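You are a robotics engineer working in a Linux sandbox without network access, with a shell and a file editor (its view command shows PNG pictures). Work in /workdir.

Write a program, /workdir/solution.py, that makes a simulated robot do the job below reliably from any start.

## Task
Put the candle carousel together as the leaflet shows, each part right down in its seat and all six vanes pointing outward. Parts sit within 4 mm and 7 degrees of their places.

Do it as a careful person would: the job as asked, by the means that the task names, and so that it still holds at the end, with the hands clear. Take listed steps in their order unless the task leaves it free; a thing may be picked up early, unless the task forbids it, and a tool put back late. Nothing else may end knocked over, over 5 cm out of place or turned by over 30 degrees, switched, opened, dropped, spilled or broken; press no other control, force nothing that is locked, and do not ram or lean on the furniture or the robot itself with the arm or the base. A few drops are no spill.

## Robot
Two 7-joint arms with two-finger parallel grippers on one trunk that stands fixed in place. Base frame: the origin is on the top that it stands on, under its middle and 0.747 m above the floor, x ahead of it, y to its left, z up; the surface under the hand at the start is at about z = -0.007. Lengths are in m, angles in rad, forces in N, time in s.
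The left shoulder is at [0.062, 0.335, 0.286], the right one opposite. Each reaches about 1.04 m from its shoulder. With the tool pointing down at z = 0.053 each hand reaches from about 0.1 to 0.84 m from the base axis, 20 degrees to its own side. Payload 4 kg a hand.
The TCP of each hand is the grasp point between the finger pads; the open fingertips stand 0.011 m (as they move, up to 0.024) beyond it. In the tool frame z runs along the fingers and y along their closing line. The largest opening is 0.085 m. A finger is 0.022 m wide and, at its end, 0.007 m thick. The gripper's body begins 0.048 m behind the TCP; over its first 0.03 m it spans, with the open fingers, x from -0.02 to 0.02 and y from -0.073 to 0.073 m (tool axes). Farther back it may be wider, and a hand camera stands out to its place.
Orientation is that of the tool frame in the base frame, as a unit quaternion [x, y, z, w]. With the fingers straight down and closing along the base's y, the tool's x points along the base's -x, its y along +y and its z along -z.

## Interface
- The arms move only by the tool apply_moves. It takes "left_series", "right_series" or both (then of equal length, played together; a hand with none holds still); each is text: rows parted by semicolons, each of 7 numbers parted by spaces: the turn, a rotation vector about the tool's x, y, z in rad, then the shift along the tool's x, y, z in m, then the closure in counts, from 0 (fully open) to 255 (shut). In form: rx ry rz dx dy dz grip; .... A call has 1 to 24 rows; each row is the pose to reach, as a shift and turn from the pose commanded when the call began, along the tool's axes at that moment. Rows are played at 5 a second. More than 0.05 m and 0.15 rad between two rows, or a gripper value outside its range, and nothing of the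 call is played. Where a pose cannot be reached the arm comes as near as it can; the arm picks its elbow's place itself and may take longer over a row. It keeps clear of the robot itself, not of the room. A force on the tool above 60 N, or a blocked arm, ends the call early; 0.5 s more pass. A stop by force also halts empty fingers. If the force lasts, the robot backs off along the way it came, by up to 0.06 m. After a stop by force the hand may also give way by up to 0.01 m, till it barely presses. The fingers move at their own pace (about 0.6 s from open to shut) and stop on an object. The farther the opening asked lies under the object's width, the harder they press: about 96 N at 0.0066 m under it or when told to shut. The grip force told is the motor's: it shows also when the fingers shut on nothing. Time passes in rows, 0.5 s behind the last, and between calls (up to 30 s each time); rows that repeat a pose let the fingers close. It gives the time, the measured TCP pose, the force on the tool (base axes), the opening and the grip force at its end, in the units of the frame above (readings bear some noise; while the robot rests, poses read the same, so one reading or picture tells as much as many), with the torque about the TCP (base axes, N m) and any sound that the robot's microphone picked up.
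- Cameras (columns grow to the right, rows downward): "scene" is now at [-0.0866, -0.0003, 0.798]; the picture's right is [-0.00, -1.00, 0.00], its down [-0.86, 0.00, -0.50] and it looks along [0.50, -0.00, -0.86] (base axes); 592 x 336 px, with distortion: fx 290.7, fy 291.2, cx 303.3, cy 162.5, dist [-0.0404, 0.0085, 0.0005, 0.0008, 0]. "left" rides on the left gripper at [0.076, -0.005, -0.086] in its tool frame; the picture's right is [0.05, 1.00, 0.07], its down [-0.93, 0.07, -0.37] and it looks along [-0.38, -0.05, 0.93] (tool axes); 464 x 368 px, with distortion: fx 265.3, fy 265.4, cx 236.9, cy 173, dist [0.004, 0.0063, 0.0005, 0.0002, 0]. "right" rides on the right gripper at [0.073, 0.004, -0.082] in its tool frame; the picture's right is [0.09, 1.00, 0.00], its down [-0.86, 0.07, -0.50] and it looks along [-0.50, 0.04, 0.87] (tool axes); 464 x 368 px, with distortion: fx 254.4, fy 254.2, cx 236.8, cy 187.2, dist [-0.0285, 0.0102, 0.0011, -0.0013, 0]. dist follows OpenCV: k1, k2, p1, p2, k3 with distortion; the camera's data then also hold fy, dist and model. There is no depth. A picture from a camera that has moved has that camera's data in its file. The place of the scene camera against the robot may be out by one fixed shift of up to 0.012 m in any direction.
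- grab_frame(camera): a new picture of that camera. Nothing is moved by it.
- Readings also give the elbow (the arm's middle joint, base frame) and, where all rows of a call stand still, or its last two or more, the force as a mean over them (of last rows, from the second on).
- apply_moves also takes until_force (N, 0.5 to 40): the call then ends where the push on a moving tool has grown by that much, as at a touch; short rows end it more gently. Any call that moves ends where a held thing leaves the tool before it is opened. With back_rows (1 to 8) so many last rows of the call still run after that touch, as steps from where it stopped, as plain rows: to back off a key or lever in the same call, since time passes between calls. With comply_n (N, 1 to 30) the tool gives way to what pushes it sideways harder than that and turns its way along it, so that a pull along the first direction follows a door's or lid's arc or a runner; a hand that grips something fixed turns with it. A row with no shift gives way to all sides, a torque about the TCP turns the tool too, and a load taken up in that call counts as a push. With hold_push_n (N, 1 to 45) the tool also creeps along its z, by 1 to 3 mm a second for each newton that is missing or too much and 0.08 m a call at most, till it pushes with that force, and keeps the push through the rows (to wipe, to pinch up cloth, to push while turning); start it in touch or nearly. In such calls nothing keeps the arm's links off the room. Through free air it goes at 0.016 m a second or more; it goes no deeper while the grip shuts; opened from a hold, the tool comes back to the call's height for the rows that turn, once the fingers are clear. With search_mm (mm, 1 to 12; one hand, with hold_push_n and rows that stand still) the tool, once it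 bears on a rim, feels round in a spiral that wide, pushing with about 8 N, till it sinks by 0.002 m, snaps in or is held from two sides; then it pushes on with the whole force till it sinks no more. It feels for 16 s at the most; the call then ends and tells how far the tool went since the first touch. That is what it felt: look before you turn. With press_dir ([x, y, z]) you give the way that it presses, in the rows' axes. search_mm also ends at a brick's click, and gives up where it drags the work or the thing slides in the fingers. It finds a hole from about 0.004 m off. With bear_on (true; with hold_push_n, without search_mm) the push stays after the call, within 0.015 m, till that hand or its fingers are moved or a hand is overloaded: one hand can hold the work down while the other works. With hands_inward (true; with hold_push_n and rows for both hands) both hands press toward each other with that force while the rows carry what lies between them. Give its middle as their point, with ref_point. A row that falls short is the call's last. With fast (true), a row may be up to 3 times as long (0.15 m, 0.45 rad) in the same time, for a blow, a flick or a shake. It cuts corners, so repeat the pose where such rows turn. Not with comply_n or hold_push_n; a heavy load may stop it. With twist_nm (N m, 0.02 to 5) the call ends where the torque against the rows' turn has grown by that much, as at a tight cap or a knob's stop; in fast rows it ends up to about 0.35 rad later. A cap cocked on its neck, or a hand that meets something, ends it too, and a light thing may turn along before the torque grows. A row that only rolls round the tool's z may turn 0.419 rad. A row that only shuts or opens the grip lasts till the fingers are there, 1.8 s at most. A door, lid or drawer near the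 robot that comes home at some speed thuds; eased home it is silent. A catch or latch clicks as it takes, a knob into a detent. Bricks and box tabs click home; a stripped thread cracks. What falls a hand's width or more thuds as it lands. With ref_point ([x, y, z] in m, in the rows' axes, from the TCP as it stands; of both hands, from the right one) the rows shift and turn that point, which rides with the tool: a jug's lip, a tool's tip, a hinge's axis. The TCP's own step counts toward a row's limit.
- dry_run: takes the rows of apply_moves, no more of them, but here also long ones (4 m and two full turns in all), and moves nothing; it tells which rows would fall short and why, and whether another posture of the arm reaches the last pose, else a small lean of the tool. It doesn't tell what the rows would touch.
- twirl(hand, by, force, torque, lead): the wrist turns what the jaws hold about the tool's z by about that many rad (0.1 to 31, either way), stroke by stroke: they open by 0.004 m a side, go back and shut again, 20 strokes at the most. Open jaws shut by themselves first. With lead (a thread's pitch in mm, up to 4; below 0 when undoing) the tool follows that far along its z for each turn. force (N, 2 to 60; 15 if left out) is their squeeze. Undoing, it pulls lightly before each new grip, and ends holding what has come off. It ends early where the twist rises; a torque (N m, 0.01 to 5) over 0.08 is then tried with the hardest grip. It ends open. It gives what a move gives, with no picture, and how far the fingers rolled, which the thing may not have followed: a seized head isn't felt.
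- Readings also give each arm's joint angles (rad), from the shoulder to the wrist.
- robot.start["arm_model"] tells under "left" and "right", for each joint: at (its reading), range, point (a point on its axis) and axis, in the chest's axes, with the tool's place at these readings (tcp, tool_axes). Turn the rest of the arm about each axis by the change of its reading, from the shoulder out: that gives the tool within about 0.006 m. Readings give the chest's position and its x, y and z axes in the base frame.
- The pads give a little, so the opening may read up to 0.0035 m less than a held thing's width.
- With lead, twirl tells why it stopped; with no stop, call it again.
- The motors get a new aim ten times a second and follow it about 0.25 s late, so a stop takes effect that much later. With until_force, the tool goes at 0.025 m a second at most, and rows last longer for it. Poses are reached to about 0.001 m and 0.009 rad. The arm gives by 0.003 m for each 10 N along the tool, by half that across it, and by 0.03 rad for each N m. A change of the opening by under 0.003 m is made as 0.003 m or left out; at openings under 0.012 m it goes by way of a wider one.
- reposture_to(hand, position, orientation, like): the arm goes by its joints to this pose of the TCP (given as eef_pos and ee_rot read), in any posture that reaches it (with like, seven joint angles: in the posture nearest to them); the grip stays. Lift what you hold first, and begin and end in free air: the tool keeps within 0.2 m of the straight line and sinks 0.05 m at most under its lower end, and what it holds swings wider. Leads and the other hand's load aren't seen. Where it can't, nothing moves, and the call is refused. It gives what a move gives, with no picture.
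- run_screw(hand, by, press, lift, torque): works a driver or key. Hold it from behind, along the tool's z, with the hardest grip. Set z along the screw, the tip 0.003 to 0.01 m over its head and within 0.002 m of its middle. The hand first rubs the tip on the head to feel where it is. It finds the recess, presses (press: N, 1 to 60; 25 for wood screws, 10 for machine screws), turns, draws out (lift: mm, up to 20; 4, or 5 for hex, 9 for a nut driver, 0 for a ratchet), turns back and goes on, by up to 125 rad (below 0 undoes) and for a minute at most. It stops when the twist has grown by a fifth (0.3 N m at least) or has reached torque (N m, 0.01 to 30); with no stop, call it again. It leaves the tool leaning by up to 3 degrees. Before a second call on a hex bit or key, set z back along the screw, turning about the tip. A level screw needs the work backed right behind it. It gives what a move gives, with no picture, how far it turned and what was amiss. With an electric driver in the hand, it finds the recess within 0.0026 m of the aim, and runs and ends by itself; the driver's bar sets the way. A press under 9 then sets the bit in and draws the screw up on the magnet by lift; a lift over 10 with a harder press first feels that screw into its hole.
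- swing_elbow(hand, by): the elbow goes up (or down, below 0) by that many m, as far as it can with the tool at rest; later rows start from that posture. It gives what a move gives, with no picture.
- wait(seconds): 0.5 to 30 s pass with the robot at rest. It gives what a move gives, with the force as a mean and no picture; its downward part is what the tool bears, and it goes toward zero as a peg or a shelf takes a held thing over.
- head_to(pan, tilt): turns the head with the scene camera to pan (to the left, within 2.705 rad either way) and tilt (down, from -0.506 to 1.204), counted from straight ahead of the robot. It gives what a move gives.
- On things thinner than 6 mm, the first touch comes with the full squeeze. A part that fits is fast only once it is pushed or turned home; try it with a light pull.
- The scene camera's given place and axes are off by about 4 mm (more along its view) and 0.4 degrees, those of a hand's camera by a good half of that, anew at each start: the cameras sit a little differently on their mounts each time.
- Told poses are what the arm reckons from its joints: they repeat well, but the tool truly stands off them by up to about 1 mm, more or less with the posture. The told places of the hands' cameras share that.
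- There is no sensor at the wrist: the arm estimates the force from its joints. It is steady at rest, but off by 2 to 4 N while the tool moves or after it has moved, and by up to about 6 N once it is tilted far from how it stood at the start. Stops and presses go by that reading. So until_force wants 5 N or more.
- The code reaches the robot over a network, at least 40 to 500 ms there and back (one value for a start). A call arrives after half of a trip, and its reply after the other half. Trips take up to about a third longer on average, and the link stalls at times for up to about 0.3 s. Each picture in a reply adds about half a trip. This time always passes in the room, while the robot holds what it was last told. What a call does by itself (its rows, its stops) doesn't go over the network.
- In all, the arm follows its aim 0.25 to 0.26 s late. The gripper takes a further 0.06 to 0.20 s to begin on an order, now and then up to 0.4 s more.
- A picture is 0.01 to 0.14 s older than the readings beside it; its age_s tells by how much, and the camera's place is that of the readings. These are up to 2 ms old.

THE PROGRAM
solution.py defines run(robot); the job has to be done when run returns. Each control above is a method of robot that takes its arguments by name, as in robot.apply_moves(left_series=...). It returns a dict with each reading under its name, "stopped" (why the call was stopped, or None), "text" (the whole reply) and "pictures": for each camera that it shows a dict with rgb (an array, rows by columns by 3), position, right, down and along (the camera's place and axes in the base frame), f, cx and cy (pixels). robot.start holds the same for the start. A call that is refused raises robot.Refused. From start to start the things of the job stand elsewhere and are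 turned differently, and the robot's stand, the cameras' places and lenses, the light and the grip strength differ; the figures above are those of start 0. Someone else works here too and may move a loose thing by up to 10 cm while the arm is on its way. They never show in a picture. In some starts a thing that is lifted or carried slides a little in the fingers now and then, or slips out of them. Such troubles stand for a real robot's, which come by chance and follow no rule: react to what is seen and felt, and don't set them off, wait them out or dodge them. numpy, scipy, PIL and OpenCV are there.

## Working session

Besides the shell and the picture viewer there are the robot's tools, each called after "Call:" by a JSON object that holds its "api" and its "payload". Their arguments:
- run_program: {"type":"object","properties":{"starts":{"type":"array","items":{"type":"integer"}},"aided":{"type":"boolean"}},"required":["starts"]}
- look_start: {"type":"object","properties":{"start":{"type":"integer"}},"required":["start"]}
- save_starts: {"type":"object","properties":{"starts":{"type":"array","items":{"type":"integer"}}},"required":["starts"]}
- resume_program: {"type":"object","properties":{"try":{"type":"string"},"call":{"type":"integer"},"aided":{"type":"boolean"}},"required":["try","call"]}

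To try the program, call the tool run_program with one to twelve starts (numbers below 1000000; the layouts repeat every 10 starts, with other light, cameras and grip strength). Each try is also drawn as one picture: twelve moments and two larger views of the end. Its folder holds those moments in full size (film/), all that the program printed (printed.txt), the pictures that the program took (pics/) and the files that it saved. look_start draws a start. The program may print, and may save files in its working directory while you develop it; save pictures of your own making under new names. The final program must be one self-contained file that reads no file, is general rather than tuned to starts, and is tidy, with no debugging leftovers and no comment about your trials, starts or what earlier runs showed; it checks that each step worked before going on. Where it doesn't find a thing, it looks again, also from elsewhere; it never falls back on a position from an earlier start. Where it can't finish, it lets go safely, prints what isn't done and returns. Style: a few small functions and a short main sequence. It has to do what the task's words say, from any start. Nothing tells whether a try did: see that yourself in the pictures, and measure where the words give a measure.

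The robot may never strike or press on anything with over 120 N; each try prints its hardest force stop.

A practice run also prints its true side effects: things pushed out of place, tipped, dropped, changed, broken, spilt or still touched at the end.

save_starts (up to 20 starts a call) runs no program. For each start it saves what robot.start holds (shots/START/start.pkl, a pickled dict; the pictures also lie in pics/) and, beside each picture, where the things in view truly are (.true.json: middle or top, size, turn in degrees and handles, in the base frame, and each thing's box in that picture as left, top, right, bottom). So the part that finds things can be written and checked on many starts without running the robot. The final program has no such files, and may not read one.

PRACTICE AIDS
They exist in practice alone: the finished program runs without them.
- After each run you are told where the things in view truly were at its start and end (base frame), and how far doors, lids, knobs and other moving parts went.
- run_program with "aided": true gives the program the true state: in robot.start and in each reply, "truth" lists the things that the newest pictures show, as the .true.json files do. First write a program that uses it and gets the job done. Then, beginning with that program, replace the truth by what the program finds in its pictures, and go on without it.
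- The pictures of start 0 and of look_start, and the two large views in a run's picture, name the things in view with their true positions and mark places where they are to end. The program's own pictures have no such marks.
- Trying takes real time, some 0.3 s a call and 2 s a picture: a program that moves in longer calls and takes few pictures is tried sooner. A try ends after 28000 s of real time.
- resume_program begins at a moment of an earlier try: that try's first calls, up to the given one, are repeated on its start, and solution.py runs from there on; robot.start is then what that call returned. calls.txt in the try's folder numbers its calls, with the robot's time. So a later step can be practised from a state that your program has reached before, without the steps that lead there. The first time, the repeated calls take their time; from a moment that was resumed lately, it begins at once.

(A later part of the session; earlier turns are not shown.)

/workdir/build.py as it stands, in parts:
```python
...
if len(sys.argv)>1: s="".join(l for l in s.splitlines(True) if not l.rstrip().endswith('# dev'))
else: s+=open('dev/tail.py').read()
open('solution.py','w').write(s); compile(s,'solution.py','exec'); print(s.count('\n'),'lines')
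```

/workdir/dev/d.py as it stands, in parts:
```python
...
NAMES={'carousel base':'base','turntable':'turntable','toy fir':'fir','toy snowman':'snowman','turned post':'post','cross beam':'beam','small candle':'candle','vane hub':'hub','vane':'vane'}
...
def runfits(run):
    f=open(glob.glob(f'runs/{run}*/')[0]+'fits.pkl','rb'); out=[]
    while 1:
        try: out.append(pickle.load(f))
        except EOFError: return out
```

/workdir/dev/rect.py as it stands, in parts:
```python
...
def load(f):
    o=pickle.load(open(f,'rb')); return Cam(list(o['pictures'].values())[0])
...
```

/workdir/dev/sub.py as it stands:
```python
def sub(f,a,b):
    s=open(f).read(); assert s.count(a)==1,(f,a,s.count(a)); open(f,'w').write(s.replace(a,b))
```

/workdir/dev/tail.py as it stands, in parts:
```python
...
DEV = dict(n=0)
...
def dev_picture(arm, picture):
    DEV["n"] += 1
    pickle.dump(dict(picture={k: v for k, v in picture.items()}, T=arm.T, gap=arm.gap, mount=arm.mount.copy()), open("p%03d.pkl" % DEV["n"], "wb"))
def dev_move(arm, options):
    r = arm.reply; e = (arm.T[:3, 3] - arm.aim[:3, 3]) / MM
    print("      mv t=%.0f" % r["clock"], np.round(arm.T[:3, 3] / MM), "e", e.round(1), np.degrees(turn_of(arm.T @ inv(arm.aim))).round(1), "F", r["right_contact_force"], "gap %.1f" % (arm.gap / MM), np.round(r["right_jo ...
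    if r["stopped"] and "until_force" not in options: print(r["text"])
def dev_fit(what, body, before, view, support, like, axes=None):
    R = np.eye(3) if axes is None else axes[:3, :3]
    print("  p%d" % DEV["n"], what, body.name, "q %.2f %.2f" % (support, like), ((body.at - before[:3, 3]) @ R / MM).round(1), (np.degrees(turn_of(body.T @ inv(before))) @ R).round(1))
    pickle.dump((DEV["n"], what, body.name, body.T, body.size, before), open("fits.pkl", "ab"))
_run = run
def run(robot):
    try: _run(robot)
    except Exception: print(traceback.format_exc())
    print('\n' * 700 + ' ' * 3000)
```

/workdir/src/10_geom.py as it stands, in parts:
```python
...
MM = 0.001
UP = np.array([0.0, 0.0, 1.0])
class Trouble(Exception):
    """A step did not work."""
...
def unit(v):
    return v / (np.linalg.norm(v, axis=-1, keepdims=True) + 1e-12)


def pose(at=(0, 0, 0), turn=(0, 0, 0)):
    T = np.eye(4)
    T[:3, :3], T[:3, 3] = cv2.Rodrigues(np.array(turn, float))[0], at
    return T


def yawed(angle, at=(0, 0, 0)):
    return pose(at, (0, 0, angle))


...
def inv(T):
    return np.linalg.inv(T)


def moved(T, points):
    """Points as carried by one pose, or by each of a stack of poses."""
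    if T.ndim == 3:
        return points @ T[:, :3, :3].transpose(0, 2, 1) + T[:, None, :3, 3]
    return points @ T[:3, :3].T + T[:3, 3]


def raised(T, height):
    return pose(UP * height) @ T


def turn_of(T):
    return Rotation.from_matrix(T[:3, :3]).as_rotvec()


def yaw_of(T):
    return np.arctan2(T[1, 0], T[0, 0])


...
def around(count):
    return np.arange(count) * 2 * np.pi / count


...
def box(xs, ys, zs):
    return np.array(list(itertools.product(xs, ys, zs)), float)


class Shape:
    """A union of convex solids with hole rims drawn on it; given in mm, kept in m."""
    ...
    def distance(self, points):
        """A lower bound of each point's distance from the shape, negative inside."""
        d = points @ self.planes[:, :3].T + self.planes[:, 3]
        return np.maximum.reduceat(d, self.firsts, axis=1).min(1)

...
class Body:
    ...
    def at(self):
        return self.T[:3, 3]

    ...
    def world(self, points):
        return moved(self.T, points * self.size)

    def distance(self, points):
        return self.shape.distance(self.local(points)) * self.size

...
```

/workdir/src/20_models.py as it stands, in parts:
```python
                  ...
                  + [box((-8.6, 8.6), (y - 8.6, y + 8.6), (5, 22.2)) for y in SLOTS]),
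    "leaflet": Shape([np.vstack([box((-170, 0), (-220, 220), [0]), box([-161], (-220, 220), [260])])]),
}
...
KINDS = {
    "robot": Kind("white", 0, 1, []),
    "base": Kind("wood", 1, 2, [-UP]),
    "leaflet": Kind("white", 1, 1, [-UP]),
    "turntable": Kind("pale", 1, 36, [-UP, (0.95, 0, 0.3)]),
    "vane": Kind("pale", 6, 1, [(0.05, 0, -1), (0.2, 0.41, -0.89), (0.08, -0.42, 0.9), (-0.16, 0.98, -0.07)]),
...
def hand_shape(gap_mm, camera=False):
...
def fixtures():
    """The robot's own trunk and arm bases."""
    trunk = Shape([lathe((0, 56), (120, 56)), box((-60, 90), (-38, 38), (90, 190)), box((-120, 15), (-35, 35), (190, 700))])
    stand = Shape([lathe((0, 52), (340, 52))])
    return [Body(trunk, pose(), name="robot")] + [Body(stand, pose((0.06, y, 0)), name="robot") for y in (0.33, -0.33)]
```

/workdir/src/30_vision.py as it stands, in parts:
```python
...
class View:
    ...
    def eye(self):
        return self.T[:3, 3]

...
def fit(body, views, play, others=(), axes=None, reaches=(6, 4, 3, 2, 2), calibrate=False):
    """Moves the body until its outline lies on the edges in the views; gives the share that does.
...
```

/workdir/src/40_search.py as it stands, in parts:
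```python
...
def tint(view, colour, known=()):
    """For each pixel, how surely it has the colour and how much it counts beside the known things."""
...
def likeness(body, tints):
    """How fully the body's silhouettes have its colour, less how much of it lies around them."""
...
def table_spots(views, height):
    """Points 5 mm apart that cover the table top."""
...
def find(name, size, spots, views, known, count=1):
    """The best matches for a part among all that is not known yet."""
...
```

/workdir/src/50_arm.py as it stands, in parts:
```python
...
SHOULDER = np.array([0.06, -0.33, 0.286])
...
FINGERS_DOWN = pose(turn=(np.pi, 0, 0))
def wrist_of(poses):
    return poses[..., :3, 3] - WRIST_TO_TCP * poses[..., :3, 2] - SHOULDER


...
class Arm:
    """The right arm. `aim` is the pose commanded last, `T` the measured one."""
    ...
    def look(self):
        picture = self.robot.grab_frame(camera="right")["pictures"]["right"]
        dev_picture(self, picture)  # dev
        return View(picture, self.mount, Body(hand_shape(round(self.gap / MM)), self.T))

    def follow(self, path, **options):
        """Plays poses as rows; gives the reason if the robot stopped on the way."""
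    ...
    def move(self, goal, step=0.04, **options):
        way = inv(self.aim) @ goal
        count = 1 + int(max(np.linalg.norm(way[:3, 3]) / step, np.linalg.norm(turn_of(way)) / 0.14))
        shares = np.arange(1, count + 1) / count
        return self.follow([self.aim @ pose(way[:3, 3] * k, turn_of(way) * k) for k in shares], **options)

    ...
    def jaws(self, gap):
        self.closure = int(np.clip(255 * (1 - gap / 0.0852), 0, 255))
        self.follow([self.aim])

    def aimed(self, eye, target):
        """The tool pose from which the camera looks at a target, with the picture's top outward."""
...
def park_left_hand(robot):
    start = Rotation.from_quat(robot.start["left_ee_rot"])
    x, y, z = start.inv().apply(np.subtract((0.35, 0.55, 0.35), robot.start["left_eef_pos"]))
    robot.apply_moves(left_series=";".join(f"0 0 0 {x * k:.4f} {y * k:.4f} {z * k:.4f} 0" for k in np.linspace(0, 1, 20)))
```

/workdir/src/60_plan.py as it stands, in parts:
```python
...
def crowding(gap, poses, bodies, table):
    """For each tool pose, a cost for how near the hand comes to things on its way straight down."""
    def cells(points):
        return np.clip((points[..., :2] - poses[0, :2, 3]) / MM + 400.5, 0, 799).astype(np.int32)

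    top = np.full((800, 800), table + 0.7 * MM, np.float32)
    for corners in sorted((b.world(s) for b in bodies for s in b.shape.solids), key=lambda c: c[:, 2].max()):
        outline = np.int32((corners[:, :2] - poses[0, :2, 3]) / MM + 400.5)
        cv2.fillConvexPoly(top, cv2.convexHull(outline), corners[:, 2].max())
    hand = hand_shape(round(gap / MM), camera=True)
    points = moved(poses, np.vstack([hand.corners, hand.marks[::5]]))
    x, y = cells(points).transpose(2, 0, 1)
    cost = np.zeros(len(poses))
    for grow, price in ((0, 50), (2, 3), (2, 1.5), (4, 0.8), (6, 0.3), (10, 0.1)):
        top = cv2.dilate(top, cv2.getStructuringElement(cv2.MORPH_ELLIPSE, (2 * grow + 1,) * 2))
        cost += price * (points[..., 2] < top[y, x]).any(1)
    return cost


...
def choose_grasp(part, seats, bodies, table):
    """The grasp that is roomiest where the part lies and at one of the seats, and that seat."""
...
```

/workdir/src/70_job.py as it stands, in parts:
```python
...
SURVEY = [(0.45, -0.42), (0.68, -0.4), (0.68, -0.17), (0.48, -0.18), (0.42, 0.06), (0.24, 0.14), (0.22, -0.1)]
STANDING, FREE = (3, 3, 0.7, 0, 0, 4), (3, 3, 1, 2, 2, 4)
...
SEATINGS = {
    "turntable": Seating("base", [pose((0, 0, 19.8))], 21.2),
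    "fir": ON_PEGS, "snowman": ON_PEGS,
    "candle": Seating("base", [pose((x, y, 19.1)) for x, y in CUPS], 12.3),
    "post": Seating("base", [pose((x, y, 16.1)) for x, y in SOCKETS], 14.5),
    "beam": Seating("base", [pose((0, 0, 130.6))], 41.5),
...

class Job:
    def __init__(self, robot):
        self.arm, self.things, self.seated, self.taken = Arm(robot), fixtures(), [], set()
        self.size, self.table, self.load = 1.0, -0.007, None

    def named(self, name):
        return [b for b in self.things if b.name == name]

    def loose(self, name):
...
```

```bash
cd /workdir && python - <<'E'
exec(open('dev/sub.py').read())
sub('src/20_models.py','''Shape([np.vstack([box((-170, 0), (-220, 220), [0]), box([-161], (-220, 220), [260])])]),''','''Shape([np.vstack([box((-12, 0), (-220, 220), [0]), box((-173, -161), (-220, 220), [260])])]),''')
sub('src/60_plan.py','''    for corners in sorted((b.world(s) for b in bodies for s in b.shape.solids), key=lambda c: c[:, 2].max()):
''','''    solids = [b.world(s) for b in bodies for s in b.shape.solids if b.name != "leaflet"]
    for corners in sorted(solids, key=lambda c: c[:, 2].max()):
''')
sub('src/60_plan.py','''    cost = np.zeros(len(poses))
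''','''    cost = sum(10.0 * (b.distance(points.reshape(-1, 3)).reshape(x.shape).min(1) < 0.015)
               for b in bodies if b.name == "leaflet")
''')
sub('src/50_arm.py','''        picture = self.robot.grab_frame(camera="right")["pictures"]["right"]
        dev_picture(self, picture)  # dev
''','''        picture = self.robot.grab_frame(camera="right")["pictures"]["right"]
        dev_picture(self, picture)  # dev
''')
s=open('src/70_job.py').read()
i=s.index('class Job:')
s=s[:i]+'''def check(ok, complaint):
    if not ok:
        raise Trouble(complaint)


class Job:
    def __init__(self, robot):
        self.arm, self.things, self.seated = Arm(robot), fixtures(), {}
        self.size, self.table, self.load = None, 0.0, None

    def named(self, name):
        return [b for b in self.things if b.name == name]

    def above_all(self, T):
        """The pose raised until the hand and its load pass over every part."""
        top = max([self.table + 0.16] + [b.world(b.shape.corners)[:, 2].max() for b in self.seated])
        points = hand_shape(0, camera=True).corners
        if self.load:
            points = np.vstack([points, moved(self.in_hand, self.load.shape.corners * self.size)])
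        T = raised(T, max(0, top + 0.035 - moved(T, points)[:, 2].min()))
        while np.linalg.norm(wrist_of(T)) > 0.71:
            T = pose(-0.005 * unit((T[:3, 3] - SHOULDER) * [1, 1, 0])) @ T
        return T

    def travel(self, goal):
        arm = self.arm
        for go, T in ((arm.move, self.above_all(arm.aim)), (arm.swing, self.above_all(goal)), (arm.move, goal)):
            if not np.allclose(T, arm.aim, atol=1e-4):
                check(not go(T), "the hand met something on its way")

    def survey(self):
        arm, views = self.arm, []
        arm.move(raised(self.above_all(arm.aim), 0.06))
        if not self.load:
            arm.jaws(0.085)
        for x, y in SURVEY:
            self.travel(arm.aimed((x, y, 0.48), (x, y, 0)))
            views.append(arm.look())
        return views

    def calibrate(self, base):
        """Measures the parts' size, the table's height and the camera's mount on close views of the base."""
        views = []
        for twist, pitch, height in ((-1.4, 0.5, 0.11), (-0.1, 0.1, 0.2), (1.1, -0.15, 0.15), (2.3, 0.5, 0.11)):
            self.travel(yawed(twist, base.at + UP * height) @ FINGERS_DOWN @ pose(turn=(0, pitch, 0)))
            views.append(self.arm.look())
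        for _ in range(4):
            support = fit(base, views, (9, 9, 9, 0, 0, 5), reaches=(10, 8, 6, 4, 3, 2, 2), calibrate=True)
        print("calibrated", round(support, 2), round(base.size, 4), base.at / MM, self.arm.mount[:3, 3] / MM)  # dev
        if support < 0.35:
            self.arm.mount[:] = np.eye(4)
            raise Trouble("the base is not where it was seen")
        self.size, self.table = base.size, base.at[2]
        self.things.append(base)

    def shift_base(self, T):
        """Moves the model of the base, with all that is seated on it."""
        base = self.named("base")[0]
        shift = min((T @ yawed(a) @ inv(base.T) for a in around(2)), key=lambda s: abs(yaw_of(s)))
        for body in (base, *self.seated):
            body.T = shift @ body.T

    def take_stock(self):
        views = self.survey()
        spots = table_spots(views, self.table)
        bases = find("base", self.size or 1.0, spots, views, fixtures())
        check(bases, "the base is not found")
        if self.size:
            self.shift_base(bases[0].T)
        else:
            self.calibrate(bases[0])
            spots[:, 2] = self.table
        self.things = [b for b in self.things if b in self.seated or b is self.load or b.name in ("robot", "base")]
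        for name, kind in KINDS.items():
            missing = kind.count - len(self.named(name))
            if missing > 0:
                found = find(name, 1.0 if name == "leaflet" else self.size, spots, views, self.things, missing)
                print("found", name, *[f"{(b.at / MM).round()}{np.round(b.dbg, 2)}" for b in found])  # dev
                self.things += found[:missing]

    def seat_pose(self, name, index):
        seating = SEATINGS[name]
        seat = seating.seats[index]
        return self.named(seating.carrier)[0].T @ pose(seat[:3, 3] * MM * self.size, turn_of(seat))

    def measure_part(self, part, views):
        before = part.T
        support = fit(part, views, FREE if part.name == "vane" else STANDING, self.things)
        like = likeness(part, [tint(views[-1], KINDS[part.name].colour, [b for b in self.things if b is not part])])
        dev_fit("approach", part, before, views[-1], support, like)  # dev
        check(like > 0.15 and support > 0.13, f"the {part.name} is not where it was seen")
        if KINDS[part.name].symmetry == 36:
            part.T = part.T @ yawed(yaw_of(inv(part.T) @ before))

    def pick(self, name):
        arm, seating = self.arm, SEATINGS[name]
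        loose = [b for b in self.named(name) if b not in self.seated]
        check(loose, f"no loose {name} is found")
        part = loose[0]
        taken = [index for b, index in self.seated.items() if SEATINGS[b.name] is seating]
        free = [index for index in range(len(seating.seats)) if index not in taken]
        grasp, seat, self.spin = choose_grasp(part, [self.seat_pose(name, i) for i in free], self.things, self.table)
        check(grasp.cost < 40, f"there is no room to take the {name}")
        self.seat, width = free[seat], grasp.hold.width * MM * self.size
        goal = part.T @ grasp.tool
        back = unit(UP - goal[:3, 1] * goal[2, 1])
        rise = part.world(part.shape.corners)[:, 2].max() + 0.045 - goal[2, 3]
        self.travel(self.above_all(goal))
        views = [arm.look()]
        self.measure_part(part, views)
        arm.closure = int(255 * (1 - (width + 0.016) / 0.0852))
        arm.move(pose(back * rise) @ part.T @ grasp.tool)
        self.measure_part(part, views + [arm.look()])
        goal = part.T @ grasp.tool
        arm.move(pose(back * (rise - 0.01)) @ goal)
        check(not arm.move(goal, until_force=6), f"the fingers met something beside the {name}")
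        arm.jaws(0)
        print("  gap", arm.gap, round(width, 4))  # dev
        if abs(arm.gap - width) > 3 * MM:
            arm.jaws(max(arm.gap, width) + 0.012)
            raise Trouble(f"the fingers did not get the {name}")
        self.load, self.in_hand, self.held_gap = part, inv(grasp.tool), arm.gap
        self.in_hand = self.fit_load(arm.look(), self.in_hand, (1, 0.3, 0.5, 0.5, 0.7, 0.7))[1]
        arm.move(raised(arm.aim, 0.025), step=0.008)
        self.measure_load(arm.look())  # dev

    def fit_load(self, view, in_hand, play):
        part, hand = self.load, view.hand.T
        part.T = hand @ in_hand
        support = fit(part, [view], play, axes=hand @ pose(UP * 0.01), reaches=(4, 3, 2, 2))
        dev_fit("in hand", part, hand @ in_hand, view, support, 0, hand)  # dev
        return support, inv(hand) @ part.T

    def measure_load(self, view):
        if self.arm.gap < self.held_gap - 4 * MM:
            self.load = None
            raise Trouble("the part slipped out of the fingers")
        still = self.fit_load(view, self.in_hand, (0.1, 0.1, 0.1, 0, 0, 0))
        slid = self.fit_load(view, self.in_hand, (2, 0.2, 2, 0.3, 3, 0.3))
        if slid[0] > 1.3 * still[0]:
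            print("  SLID")  # dev
            self.in_hand = slid[1]

    def measure_carrier(self, name, view, spins=(0,)):
        carrier = self.named(name)[0]
        before, fits = carrier.T, []
        for spin in spins:
            carrier.T = before @ yawed(spin)
            play = {"base": STANDING, "turntable": (1, 1, 0.5, 1, 1, 5), "hub": (2, 2, 0.7, 2, 2, 5)}[name]
            fits.append((fit(carrier, [view], play, self.things), carrier.T))
        support, carrier.T = max(fits, key=lambda f: f[0])
        dev_fit("carrier", carrier, before, view, support, np.median([f[0] for f in fits]))  # dev
        if name == "base":
            carrier.T, T = before, carrier.T
            self.shift_base(T)
        return support

    def place(self):
        arm, part = self.arm, self.load
        seating = SEATINGS[part.name]
        stroke = seating.stroke * MM * self.size

        def goal():
            return self.seat_pose(part.name, self.seat) @ self.spin @ inv(self.in_hand)

        def short():
            print("  PUSH", part.name, attempt, ((arm.T - goal())[:3, 3] / MM).round(1))  # dev
            return arm.T[2, 3] - goal()[2, 3]

        self.travel(raised(goal(), stroke + 0.03))
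        for attempt in range(5):
            view = arm.look()
            self.measure_load(view)
            check(self.measure_carrier(seating.carrier, view) > 0.12, f"the {seating.carrier} is not where it was seen")
            arm.move(raised(goal(), stroke + 0.004), step=0.01)
            if attempt:
                arm.move(raised(goal(), -0.006), until_force=7)
                if 3.5 * MM < short() < stroke + 3 * MM:
                    arm.look()  # dev
                    arm.follow([arm.aim] * 2, hold_push_n=12, search_mm=3, press_dir=(-arm.aim[2, :3]).tolist())
                    print("  SEARCH", arm.reply["text"].split("\\n")[0][:400])  # dev
                    arm.aim = arm.T
                if short() < 3.5 * MM:
                    break
                arm.move(raised(arm.aim, stroke + 0.004 - short()), step=0.01)
        arm.look()  # dev
        part.T, self.load = arm.T @ self.in_hand, None
        self.seated[part] = self.seat
        arm.jaws(arm.gap + 0.008)
        arm.move(raised(arm.aim, 0.02), step=0.01)
        arm.move(self.above_all(arm.aim))
        arm.jaws(0.085)
        view = arm.look()
        before = part.T
        if part.name in ("turntable", "fir"):
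            self.measure_carrier("turntable", view, around(36)[:18] - np.pi / 2)
        if part.name in ("hub", "vane"):
            self.measure_carrier("hub", view, around(36)[:6] - np.pi / 6)
        support = fit(part, [view], FREE, self.things)
        dev_fit("seated", part, before, view, support, 0)  # dev

    def mount(self, name):
        for attempt in range(5):
            print("==", name, self.arm.reply["clock"])  # dev
            try:
                if attempt or not self.size:
                    self.take_stock()
                if not self.load:
                    self.pick(name)
                return self.place()
            except Trouble as trouble:
                print(f"{name}: {trouble}")
        raise Trouble(f"the {name} could not be seated")


def run(robot):
    park_left_hand(robot)
    job = Job(robot)
    for name in SEATINGS:
        for _ in range(KINDS[name].count):
            job.mount(name)
    job.arm.move(raised(job.arm.aim, 0.08))
    job.arm.look()
'''
open('src/70_job.py','w').write(s)
sub('dev/tail.py','gap=arm.gap, mount','gap=arm.gap, truth=DEV.get("truth"), mount')
sub('dev/tail.py','''    try: _run(robot)''','''    class R:
        def __getattr__(self, k): return getattr(robot, k)
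        def grab_frame(self, **k):
            r = robot.grab_frame(**k); DEV["truth"] = r.get("truth"); return r
    try: _run(R())''')
sub('dev/tail.py','if r["stopped"] and "until_force" not in options: print(r["text"])','if r["stopped"] and "until_force" not in options or "search_mm" in options: print("      mv TEXT", [l for l in r["text"].split("\\n") if not l.startswith(("left_", "right_", "chest", "head", "clock"))])')
E
python build.py
```

```text
941 lines
```

Call:
{"api": "run_program", "payload": {"starts": [33,34,35,36,37,38], "aided": true}}

```text
start 33: the program ran to its end; ended at 1051 s after 558 calls; force stops 0; side effects: none; picture: runs/009_start33/film.png
truly, at the start (base frame, m): carousel base middle [0.383, -0.082, 0.019], turned -58.0 degrees; turntable middle [0.096, -0.105, 0.076], turned 62.0 degrees; toy fir middle [0.237, 0.193, 0.028], turned 108.0 degrees; toy snowman middle [0.143, 0.045, 0.027], turned -69.0 degrees; turned post middle [0.414, 0.103, 0.064], turned 171.0 degrees; turned post middle [0.228, 0.066, 0.064], turned 142.0 degrees; cross beam middle [0.573, 0.0, 0.004], turned 138.0 degrees; small candle middle [0.258, 0.131, 0.032], turned 165.0 degrees; small candle middle [0.32, 0.142, 0.032], turned 127.0 degrees; small candle middle [0.33, 0.101, 0.032], turned 104.0 degrees; small candle middle [0.279, 0.244, 0.032], turned 125.0 degrees; vane hub middle [0.584, -0.161, 0.011], turned -142.0 degrees; vane middle [0.769, -0.173, 0.02], turned -46.0 degrees; vane middle [0.729, -0.211, 0.02], turned -46.0 degrees; vane middle [0.689, -0.249, 0.02], turned -46.0 degrees; vane middle [0.649, -0.288, 0.02], turned -46.0 degrees
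truly, at the end (base frame, m): carousel base middle [0.406, -0.131, 0.019], turned -62.0 degrees; turntable middle [0.406, -0.13, 0.097], turned 15.0 degrees; toy fir middle [0.414, -0.162, 0.057], turned -123.0 degrees; toy snowman middle [0.398, -0.099, 0.056], turned -75.0 degrees; turned post middle [0.442, -0.198, 0.082], turned 109.0 degrees; turned post middle [0.369, -0.063, 0.082], turned 141.0 degrees; cross beam middle [0.406, -0.13, 0.138], turned 118.0 degrees; small candle middle [0.485, -0.133, 0.052], turned 123.0 degrees; small candle middle [0.447, -0.064, 0.052], turned 7.0 degrees; small candle middle [0.327, -0.128, 0.052], turned 108.0 degrees; vane hub middle [0.406, -0.13, 0.169], turned -32.0 degrees; vane middle [0.768, -0.172, 0.02], turned -46.0 degrees; vane middle [0.467, -0.098, 0.181], turned 28.0 degrees; vane middle [0.688, -0.249, 0.02], turned -46.0 degrees; vane middle [0.345, -0.163, 0.181], turned -152.0 degrees; vane middle [0.609, -0.326, 0.02], turned -46.0 degrees

start 34: the program ran to its end; ended at 315 s after 161 calls; force stops 0; side effects: none; picture: runs/009_start34/film.png
truly, at the start (base frame, m): carousel base middle [0.449, -0.05, 0.013], turned 154.0 degrees; turntable middle [0.155, -0.133, 0.068], turned -155.0 degrees; toy fir middle [0.187, 0.209, 0.022], turned -134.0 degrees; toy snowman middle [0.281, 0.182, 0.02], turned -28.0 degrees; turned post middle [0.332, 0.051, 0.056], turned 113.0 degrees; turned post middle [0.356, 0.101, 0.056], turned 126.0 degrees; cross beam middle [0.527, 0.083, -0.002], turned -36.0 degrees; small candle middle [0.431, 0.192, 0.026], turned 134.0 degrees; small candle middle [0.373, 0.134, 0.026], turned 110.0 degrees; small candle middle [0.314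, 0.217, 0.026], turned 176.0 degrees; small candle middle [0.23, 0.202, 0.026], turned 158.0 degrees; vane hub middle [0.661, -0.071, 0.004], turned -1.0 degrees; vane middle [0.872, -0.234, -0.001], turned -83.0 degrees; vane middle [0.735, -0.175, 0.014], turned -39.0 degrees; vane middle [0.701, -0.217, 0.014], turned -39.0 degrees; vane middle [0.667, -0.258, 0.014], turned -39.0 degrees
truly, at the end (base frame, m): carousel base middle [0.449, -0.05, 0.013], turned 154.0 degrees; turntable middle [0.155, -0.133, 0.068], turned -155.0 degrees; toy fir middle [0.187, 0.209, 0.022], turned -134.0 degrees; toy snowman middle [0.281, 0.182, 0.02], turned -28.0 degrees; turned post middle [0.332, 0.051, 0.056], turned 113.0 degrees; turned post middle [0.356, 0.101, 0.056], turned 126.0 degrees; cross beam middle [0.527, 0.083, -0.002], turned -36.0 degrees; small candle middle [0.431, 0.192, 0.026], turned 134.0 degrees; small candle middle [0.373, 0.134, 0.026], turned 110.0 degrees; small candle middle [0.314, 0.217, 0.026], turned 176.0 degrees; small candle middle [0.23, 0.202, 0.026], turned 158.0 degrees; vane hub middle [0.661, -0.071, 0.004], turned -1.0 degrees; vane middle [0.735, -0.175, 0.014], turned -39.0 degrees; vane middle [0.701, -0.217, 0.014], turned -39.0 degrees; vane middle [0.667, -0.258, 0.014], turned -39.0 degrees; vane middle [0.634, -0.3, 0.014], turned -39.0 degrees

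start 35: the program ran to its end; ended at 357 s after 150 calls; force stops 1, the hardest at 60 N; side effects: cc table is still touched; cc fir is still touched; picture: runs/009_start35/film.png
truly, at the start (base frame, m): carousel base middle [0.34, -0.17, 0.013], turned 118.0 degrees; turntable middle [0.137, -0.064, 0.069], turned -52.0 degrees; toy fir middle [0.059, 0.078, 0.022], turned 149.0 degrees; toy snowman middle [0.129, 0.077, 0.021], turned 95.0 degrees; turned post middle [0.288, 0.035, 0.058], turned 159.0 degrees; turned post middle [0.207, 0.071, 0.058], turned 160.0 degrees; cross beam middle [0.432, -0.01, -0.002], turned -37.0 degrees; small candle middle [0.337, 0.062, 0.026], turned 162.0 degrees; small candle middle [0.263, 0.004, 0.026], turned 104.0 degrees; small candle middle [0.265, 0.066, 0.026], turned 173.0 degrees; small candle middle [0.254, 0.155, 0.026], turned 131.0 degrees; vane hub middle [0.598, -0.117, 0.005], turned -99.0 degrees; vane middle [0.767, -0.225, -0.001], turned -24.0 degrees; vane middle [0.663, -0.244, 0.014], turned -40.0 degrees; vane middle [0.628, -0.286, 0.014], turned -40.0 degrees; vane middle [0.593, -0.329, 0.014], turned -40.0 degrees
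truly, at the end (base frame, m): carousel base middle [0.34, -0.17, 0.013], turned 118.0 degrees; turntable middle [0.34, -0.172, 0.09], turned -19.0 degrees; toy fir middle [0.347, -0.148, 0.166], turned -127.0 degrees; toy snowman middle [0.13, 0.077, 0.021], turned 95.0 degrees; turned post middle [0.288, 0.035, 0.058], turned 159.0 degrees; turned post middle [0.207, 0.071, 0.058], turned 160.0 degrees; cross beam middle [0.432, -0.01, -0.002], turned -37.0 degrees; small candle middle [0.337, 0.062, 0.026], turned 162.0 degrees; small candle middle [0.263, 0.004, 0.026], turned 104.0 degrees; small candle middle [0.265, 0.066, 0.026], turned 173.0 degrees; small candle middle [0.254, 0.155, 0.026], turned 131.0 degrees; vane hub middle [0.598, -0.117, 0.005], turned -99.0 degrees; vane middle [0.767, -0.225, -0.001], turned -24.0 degrees; vane middle [0.628, -0.286, 0.014], turned -40.0 degrees; vane middle [0.593, -0.329, 0.014], turned -40.0 degrees; vane middle [0.558, -0.371, 0.014], turned -40.0 degrees

start 36: the program ran to its end; ended at 1239 s after 559 calls; force stops 0; side effects: cc vane3 is still touched; picture: runs/009_start36/film.png
truly, at the start (base frame, m): carousel base middle [0.414, -0.212, 0.011], turned -9.0 degrees; turntable middle [0.191, -0.073, 0.065], turned -1.0 degrees; toy fir middle [0.158, 0.077, 0.02], turned 135.0 degrees; toy snowman middle [0.259, 0.079, 0.019], turned 9.0 degrees; turned post middle [0.285, 0.022, 0.054], turned 121.0 degrees; turned post middle [0.212, 0.043, 0.054], turned 168.0 degrees; cross beam middle [0.443, 0.025, -0.004], turned -34.0 degrees; small candle middle [0.399, -0.003, 0.024], turned 161.0 degrees; small candle middle [0.311, 0.073, 0.024], turned 121.0 degrees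; small candle middle [0.189, 0.132, 0.024], turned 157.0 degrees; small candle middle [0.079, 0.149, 0.024], turned 165.0 degrees; vane hub middle [0.563, -0.074, 0.003], turned -149.0 degrees; vane middle [0.773, -0.219, 0.012], turned -45.0 degrees; vane middle [0.736, -0.257, 0.012], turned -45.0 degrees; vane middle [0.698, -0.294, 0.012], turned -45.0 degrees; vane middle [0.661, -0.332, 0.012], turned -45.0 degrees
truly, at the end (base frame, m): carousel base middle [0.409, -0.209, 0.011], turned -13.0 degrees; turntable middle [0.409, -0.209, 0.085], turned -58.0 degrees; toy fir middle [0.631, -0.23, 0.001], turned 81.0 degrees; toy snowman middle [0.383, -0.226, 0.046], turned 141.0 degrees; turned post middle [0.245, -0.239, 0.0], turned -42.0 degrees; turned post middle [0.549, -0.242, 0.013], turned 67.0 degrees; cross beam middle [0.409, -0.208, 0.047], turned -18.0 degrees; small candle middle [0.431, -0.282, 0.043], turned 92.0 degrees; small candle middle [0.357, -0.264, 0.043], turned 157.0 degrees; small candle middle [0.461, -0.154, 0.043], turned 133.0 degrees; small candle middle [0.388, -0.136, 0.043], turned 73.0 degrees; vane hub middle [0.41, -0.209, 0.155], turned -122.0 degrees; vane middle [0.774, -0.219, 0.012], turned -45.0 degrees; vane middle [0.736, -0.256, 0.012], turned -45.0 degrees; vane middle [0.48, -0.207, 0.201], turned -3.0 degrees; vane middle [0.661, -0.332, 0.012], turned -45.0 degrees

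start 37: the program ran to its end; ended at 746 s after 446 calls; force stops 0; side effects: none; picture: runs/009_start37/film.png
truly, at the start (base frame, m): carousel base middle [0.38, -0.15, 0.014], turned 166.0 degrees; turntable middle [0.14, -0.052, 0.069], turned 156.0 degrees; toy fir middle [0.337, 0.19, 0.023], turned -82.0 degrees; toy snowman middle [0.079, 0.129, 0.022], turned -108.0 degrees; turned post middle [0.259, -0.019, 0.057], turned 139.0 degrees; turned post middle [0.286, 0.048, 0.057], turned 155.0 degrees; cross beam middle [0.467, -0.012, 0.0], turned 140.0 degrees; small candle middle [0.359, 0.079, 0.027], turned 121.0 degrees; small candle middle [0.251, 0.082, 0.027], turned 107.0 degrees; small candle middle [0.149, 0.133, 0.027], turned 110.0 degrees; small candle middle [0.211, 0.159, 0.027], turned 151.0 degrees; vane hub middle [0.624, -0.107, 0.006], turned 154.0 degrees; vane middle [0.723, -0.257, 0.015], turned -42.0 degrees; vane middle [0.687, -0.296, 0.015], turned -42.0 degrees; vane middle [0.652, -0.335, 0.015], turned -42.0 degrees; vane middle [0.616, -0.374, 0.015], turned -42.0 degrees
truly, at the end (base frame, m): carousel base middle [0.378, -0.151, 0.014], turned 166.0 degrees; turntable middle [0.378, -0.151, 0.088], turned 175.0 degrees; toy fir middle [0.381, -0.12, 0.051], turned -21.0 degrees; toy snowman middle [0.375, -0.181, 0.049], turned 23.0 degrees; turned post middle [0.306, -0.132, 0.074], turned 121.0 degrees; turned post middle [0.449, -0.169, 0.074], turned 125.0 degrees; cross beam middle [0.378, -0.15, 0.128], turned 166.0 degrees; small candle middle [0.431, -0.097, 0.046], turned 72.0 degrees; small candle middle [0.358, -0.078, 0.046], turned 80.0 degrees; small candle middle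 [0.398, -0.223, 0.046], turned 0.0 degrees; small candle middle [0.325, -0.205, 0.046], turned 89.0 degrees; vane hub middle [0.378, -0.15, 0.158], turned 175.0 degrees; vane middle [0.341, -0.204, 0.17], turned -125.0 degrees; vane middle [0.416, -0.096, 0.168], turned 55.0 degrees; vane middle [0.35, -0.091, 0.169], turned 115.0 degrees; vane middle [0.313, -0.145, 0.17], turned 175.0 degrees

start 38: the program ran to its end; ended at 926 s after 483 calls; force stops 0; side effects: none; picture: runs/009_start38/film.png
truly, at the start (base frame, m): carousel base middle [0.403, -0.11, 0.011], turned 148.0 degrees; turntable middle [0.185, -0.07, 0.068], turned 32.0 degrees; toy fir middle [0.107, 0.252, 0.021], turned 100.0 degrees; toy snowman middle [0.238, 0.11, 0.019], turned -120.0 degrees; turned post middle [0.275, 0.047, 0.056], turned 177.0 degrees; turned post middle [0.187, 0.054, 0.056], turned 153.0 degrees; cross beam middle [0.475, 0.034, -0.004], turned 150.0 degrees; small candle middle [0.341, 0.09, 0.025], turned 120.0 degrees; small candle middle [0.298, 0.126, 0.025], turned 148.0 degrees; small candle middle [0.191, 0.116, 0.025], turned 123.0 degrees; small candle middle [0.24, 0.17, 0.025], turned 112.0 degrees; vane hub middle [0.619, -0.076, 0.003], turned -16.0 degrees; vane middle [0.847, -0.249, -0.003], turned -29.0 degrees; vane middle [0.721, -0.243, 0.012], turned -43.0 degrees; vane middle [0.684, -0.283, 0.012], turned -43.0 degrees; vane middle [0.646, -0.323, 0.012], turned -43.0 degrees
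truly, at the end (base frame, m): carousel base middle [0.396, -0.11, 0.011], turned 140.0 degrees; turntable middle [0.394, -0.108, 0.088], turned -7.0 degrees; toy fir middle [0.399, -0.077, 0.049], turned -113.0 degrees; toy snowman middle [0.376, -0.138, 0.048], turned -111.0 degrees; turned post middle [0.38, -0.04, 0.06], turned 125.0 degrees; turned post middle [0.453, -0.157, 0.074], turned 107.0 degrees; cross beam middle [0.394, -0.107, 0.118], turned 141.0 degrees; small candle middle [0.469, -0.083, 0.044], turned 121.0 degrees; small candle middle [0.323, -0.137, 0.044], turned 145.0 degrees; small candle middle [0.383, -0.186, 0.044], turned -12.0 degrees; small candle middle [0.411, -0.032, 0.044], turned 100.0 degrees; vane hub middle [0.392, -0.106, 0.16], turned 10.0 degrees; vane middle [0.847, -0.249, -0.003], turned -29.0 degrees; vane middle [0.459, -0.094, 0.172], turned 10.0 degrees; vane middle [0.416, -0.042, 0.169], turned 70.0 degrees; vane middle [0.369, -0.17, 0.173], turned -110.0 degrees
```

```bash
cd /workdir; cat > dev/brief.py <<'E'
import sys,glob,re
for d in sorted(glob.glob(f'runs/{sys.argv[1]}*/')):
    print('\n#',d,end=' ')
    for l in open(d+'printed.txt'):
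        l=l.rstrip()
        if not l.strip() or ' mv ' in l or l.startswith(('found','  gap','  SEARCH')) or re.match(r'  p\d',l): continue
        if l.startswith('=='): w=l.split(); print(f' |{w[1][:4]}@{float(w[2]):.0f}',end='')
        elif l.startswith('  PUSH'): w=l.split('[')[1].strip(']').split(); print(' '+w[2],end='')
        elif l.startswith('  plan'):
            c=sum(map(float,l.split('[')[1].strip(']').split()))
            if c>3: print(f' cost{c:.0f}',end='')
        else: print(' <'+l.strip()[:100]+'>',end='')
    print()
E
python dev/brief.py 009
```

```text
# runs/009_start33/  |turn@0 <calibrated 0.04 1.0902 [383.82 -77.61 -20.93] [ 1.98 -5.81 -7.04]> <turntable: the base is not where it was seen> |turn@71 <calibrated 0.25 1.0403 [ 406.73 -126.79   -3.63] [ 0.54  4.23 -5.45]> <turntable: the base is not where it was seen> |turn@136 <calibrated 0.67 1.0306 [ 403.38 -129.09   -3.53] [ 2.32 -1.53 -1.94]> 0.3 0.3 |fir@260 <SLID> 0.6 0.6 |snow@297 7.3 -0.4 |cand@347 -1.2 -1.2 |cand@378 <SLID> <SLID> -0.4 -0.4 |cand@410 <SLID> 1.1 1.1 |cand@444 0.5 0.5 |post@472 <SLID> 4.4 3.5 3.5 <SLID> 16.2 4.1 4.1 3.1 3.1 |post@546 <SLID> 15.6 3.1 |beam@593 25.5 25.4 25.4 <SLID> 26.1 26.1 26.1 14.4 9.5 9.5 <SLID> 13.6 7.7 7.7 |hub@708 <hub: the fingers did not get the hub> |hub@721 <hub: the fingers did not get the hub> |hub@772 -1.8 -1.8 |vane@840 <SLID> -0.6 -0.6 |vane@871 cost4 0.9 0.9 |vane@906 cost56 <vane: there is no room to take the vane> |vane@906 cost56 <vane: there is no room to take the vane> |vane@935 cost56 <vane: there is no room to take the vane> |vane@971 cost56 <vane: there is no room to take the vane> |vane@1011 cost56 <vane: there is no room to take the vane> <Traceback (most recent call last):> <File "solution.py", line 939, in run> <try: _run(R())>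 <~~~~^^^^^> <File "solution.py", line 913, in run> <job.mount(name)> <~~~~~~~~~^^^^^^> <File "solution.py", line 905, in mount> <raise Trouble(f"the {name} could not be seated")> <<run_path>.Trouble: the vane could not be seated>

# runs/009_start34/  |turn@0 <calibrated 0.06 1.0359 [ 660.41 -141.6    -1.96] [-2.53  4.34 -1.97]> <turntable: the base is not where it was seen> |turn@66 <calibrated 0.06 1.0261 [ 661.73 -141.71    0.2 ] [-3.78  6.84 -1.12]> <turntable: the base is not where it was seen> |turn@130 <calibrated 0.06 0.9607 [ 685.56 -137.28    2.51] [-0.05  1.52  0.55]> <turntable: the base is not where it was seen> |turn@192 <calibrated 0.05 0.9019 [ 686.98 -135.5    16.74] [1.16 6.65 3.31]> <turntable: the base is not where it was seen> |turn@253 <calibrated 0.06 0.9807 [ 661.17 -141.71   -2.99] [-1.28  0.15  7.51]> <turntable: the base is not where it was seen> <Traceback (most recent call last):> <File "solution.py", line 939, in run> <try: _run(R())> <~~~~^^^^^> <File "solution.py", line 913, in run> <job.mount(name)> <~~~~~~~~~^^^^^^> <File "solution.py", line 905, in mount> <raise Trouble(f"the {name} could not be seated")> <<run_path>.Trouble: the turntable could not be seated>

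# runs/009_start35/  |turn@0 <calibrated 0.66 1.0211 [ 339.5  -170.35   -8.4 ] [-1.29  0.38 -2.79]> 0.6 0.6 |fir@127 <fir: the fingers did not get the fir> |fir@140 <SLID> <fir: the turntable is not where it was seen> |fir@209 <fir: the turntable is not where it was seen> |fir@257 <fir: the turntable is not where it was seen> |fir@305 <fir: the hand met something on its way> <Traceback (most recent call last):> <File "solution.py", line 939, in run> <try: _run(R())> <~~~~^^^^^> <File "solution.py", line 913, in run> <job.mount(name)> <~~~~~~~~~^^^^^^> <File "solution.py", line 905, in mount> <raise Trouble(f"the {name} could not be seated")> <<run_path>.Trouble: the fir could not be seated>

# runs/009_start36/  |turn@0 <calibrated 0.65 0.9862 [ 414.09 -211.35   -9.69] [-1.2   1.1   1.92]> -0.1 -0.1 |fir@136 24.4 24.4 24.4 <SLID> 26.2 26.2 26.2 26. 26. 26. 25.7 25.7 25.7 |snow@184 9.2 -1.2 |cand@227 <SLID> -2.1 -2.1 |cand@261 <SLID> -1.5 -1.5 |cand@298 11.4 -1. |cand@349 <SLID> <candle: the base is not where it was seen> |cand@376 <SLID> <candle: the base is not where it was seen> |cand@433 <SLID> <SLID> 14. 13.8 13.8 14. 1.5 |post@529 17.7 17.7 17.7 17.2 12. 12. <SLID> 10.8 8.4 8.4 8.9 6.7 6.7 |post@630 16.9 12.7 12.7 12.5 9.9 9.9 9.1 7.2 7.2 8. 6.9 6.9 |beam@747 -5.7 -5.7 |hub@780 -1.5 -1.5 |vane@811 <SLID> 15.1 12.3 12.3 12.3 -2. |vane@889 <SLID> 15. 13.4 13.4 14.2 12.8 12.8 <vane: the hub is not where it was seen> |vane@961 13.7 12.7 12.7 13.1 11.5 11.5 12. 11.7 11.7 <vane: the hub is not where it was seen> |vane@1077 <vane: the hub is not where it was seen> |vane@1131 <vane: the hub is not where it was seen> |vane@1184 <vane: the hub is not where it was seen> <Traceback (most recent call last):> <File "solution.py", line 939, in run> <try: _run(R())> <~~~~^^^^^> <File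 "solution.py", line 913, in run> <job.mount(name)> <~~~~~~~~~^^^^^^> <File "solution.py", line 905, in mount> <raise Trouble(f"the {name} could not be seated")> <<run_path>.Trouble: the vane could not be seated>

# runs/009_start37/  |turn@0 <calibrated 0.69 0.9862 [ 379.49 -150.08   -6.3 ] [ 1.6  -1.86  4.28]> 0.3 0.3 |fir@139 0.3 0.3 |snow@176 9.5 0.2 |cand@220 <SLID> -1.9 -1.9 |cand@256 -1. -1. |cand@288 -0.1 -0.1 |cand@322 <SLID> -1. -1. |post@357 2.7 2.7 |post@391 1.9 1.9 |beam@423 0.2 0.2 |hub@455 -0.9 -0.9 |vane@488 <SLID> -0.1 -0.1 |vane@527 <SLID> <SLID> -0.1 -0.1 |vane@573 <SLID> 0.2 0.2 |vane@625 <SLID> -0.1 -0.1 |vane@673 cost3 <SLID> <SLID> -0.5 -0.5 |vane@713 cost6 0.7 0.7

# runs/009_start38/  |turn@0 <calibrated 0.68 1.0158 [ 404.32 -109.05  -10.07] [0.58 2.17 3.01]> 0.2 0.2 |fir@134 0.3 0.3 |snow@181 <SLID> 12.7 2.7 |cand@229 <SLID> -0. -0. |cand@265 <SLID> <SLID> 7.9 -3.3 |cand@311 <SLID> -2. -2. |cand@348 <SLID> -2.5 -2.5 |post@381 <SLID> <SLID> 5.8 4.9 4.9 <SLID> 6.2 5.7 5.7 <SLID> 5.6 5. 5. <SLID> 6.3 5.5 5.5 |post@499 <SLID> 18.1 18.1 18.1 18.2 18.2 18.2 17.6 17. 17. 17. 16.9 16.9 |beam@577 -3. -3. |hub@608 17.5 17.3 17.3 -0.7 -0.7 |vane@661 -0.3 -0.3 |vane@700 <SLID> -0.6 -0.6 |vane@744 -0.3 -0.3 |vane@787 cost58 <vane: there is no room to take the vane> |vane@787 cost58 <vane: there is no room to take the vane> |vane@814 cost58 <vane: there is no room to take the vane> |vane@851 cost58 <vane: there is no room to take the vane> |vane@889 cost58 <vane: there is no room to take the vane> <Traceback (most recent call last):> <File "solution.py", line 939, in run> <try: _run(R())> <~~~~^^^^^> <File "solution.py", line 913, in run> <job.mount(name)> <~~~~~~~~~^^^^^^> <File "solution.py", line 905, in mount> <raise Trouble(f"the {name} could not be seated")>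 <<run_path>.Trouble: the vane could not be seated>
```

```bash
cd /workdir && cat > dev/slides.py <<'E'
exec(open('dev/d.py').read())
for d in sorted(glob.glob(f'runs/{sys.argv[1]}*/')):
    if not os.path.exists(d+'fits.pkl'): continue
    run=d[5:-1]; F=runfits(run); print('\n#',run,end=''); last=None; seen=set()
    for f in F:
        if f[1]=='approach': last=None
        if f[1]!='in hand' or f[0] in seen: continue
        seen.add(f[0]); o=pickle.load(open(d+'p%03d.pkl'%f[0],'rb'))
        c=[t for t in o['truth'] or [] if NAMES.get(t['name'])==f[2] and np.linalg.norm(t['centre']-o['T'][:3,3])<.08]
        if not c: continue
        t=min(c,key=lambda t:np.linalg.norm(t['centre']-o['T'][:3,3])); p=moved(inv(o['T']),np.array(t['centre']))/MM
        if last is None: print(f' |{f[2][:4]}{f[0]}',end=''); last=(p,t['tilt'])
        elif np.abs(p-last[0]).max()>1.5 or abs(t['tilt']-last[1])>1.5: print(f' p{f[0]}',(p-last[0]).round(1),f'tilt {last[1]}>{t["tilt"]}',end=''); last=(p,t['tilt'])
E
python dev/slides.py 009
```

```text
# 009_start33 |turn37 |fir45 |snow53 |cand62 |cand70 p72 [-0.4 -0.   0.5] tilt 0>2 |cand78 |cand86 |post94 p99 [ 0.4  0.3 -1.1] tilt 0>2 p101 [ 1.8 -0.8 -0.9] tilt 2>4 |post106 |beam115 p124 [0.5 0.6 0.6] tilt 0>5 |hub148 p151 [ 0.7 -1.7  0.4] tilt 0>0 |vane156 p158 [-2.  -0.7 -0.1] tilt 2>2 |vane164
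# 009_start35 |turn15 |fir32 p34 [-0.8  0.1  0. ] tilt 0>2
# 009_start36 |turn15 |fir23 |snow34 |cand43 |cand51 |cand59 |cand68 p71 [-0.4  0.1 -0.3] tilt 0>2 p87 [ 0.2  0.6 -0.3] tilt 2>0 |post96 p102 [-0.9 -0.7 -6. ] tilt 0>2 p104 [-1.2  0.7 -2.5] tilt 2>4 |post110 p115 [-1.   0.3 -4.4] tilt 0>2 p117 [-0.  -0.1 -2.7] tilt 2>2 p119 [ 0.6 -0.5 -0.7] tilt 2>0 |beam125 |hub133 |vane152 p157 [-0.  -0.3  2. ] tilt 2>3 p159 [0.7 0.3 0.7] tilt 3>7 p167 [-0.7 -0.2 -0.3] tilt 7>5 p170 [0.5 0.2 0.6] tilt 5>7 p172 [ 0.5 -0.7  0.7] tilt 7>11 p174 [0.5 0.1 0.5] tilt 11>13 p183 [-0.2  0.1  1. ] tilt 13>15
# 009_start37 |turn15 |fir23 |snow31 |cand40 p42 [-0.3 -0.1 -0.4] tilt 0>2 |cand48 |cand56 |cand64 |post72 |post80 |beam88 |hub96 |vane104 p106 [ 0.2 -0.3 -0.5] tilt 3>1 |vane112 |vane120 p122 [0.2 0.1 0.8] tilt 4>1 |vane128 |vane139 |vane147
# 009_start38 |turn15 |fir23 p25 [-1.8 -0.6  1.5] tilt 0>1 |snow31 p34 [-1.3 -1.2 -0.2] tilt 0>2 |cand40 |cand48 p51 [-0.1 -1.2 -0.2] tilt 0>3 |cand57 p60 [0.6 1.2 0. ] tilt 0>2 |cand65 |post73 p76 [0.7 0.1 0.2] tilt 0>2 p78 [ 1.4  0.9 -1.2] tilt 2>4 p80 [ 1.9 -0.1  0.2] tilt 4>3 |post88 p95 [-2.3  0.4 -0.1] tilt 0>2 |beam101 |hub109 p114 [ 0.3 -0.6 -0.2] tilt 0>2 |vane119 |vane127 |vane135
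```

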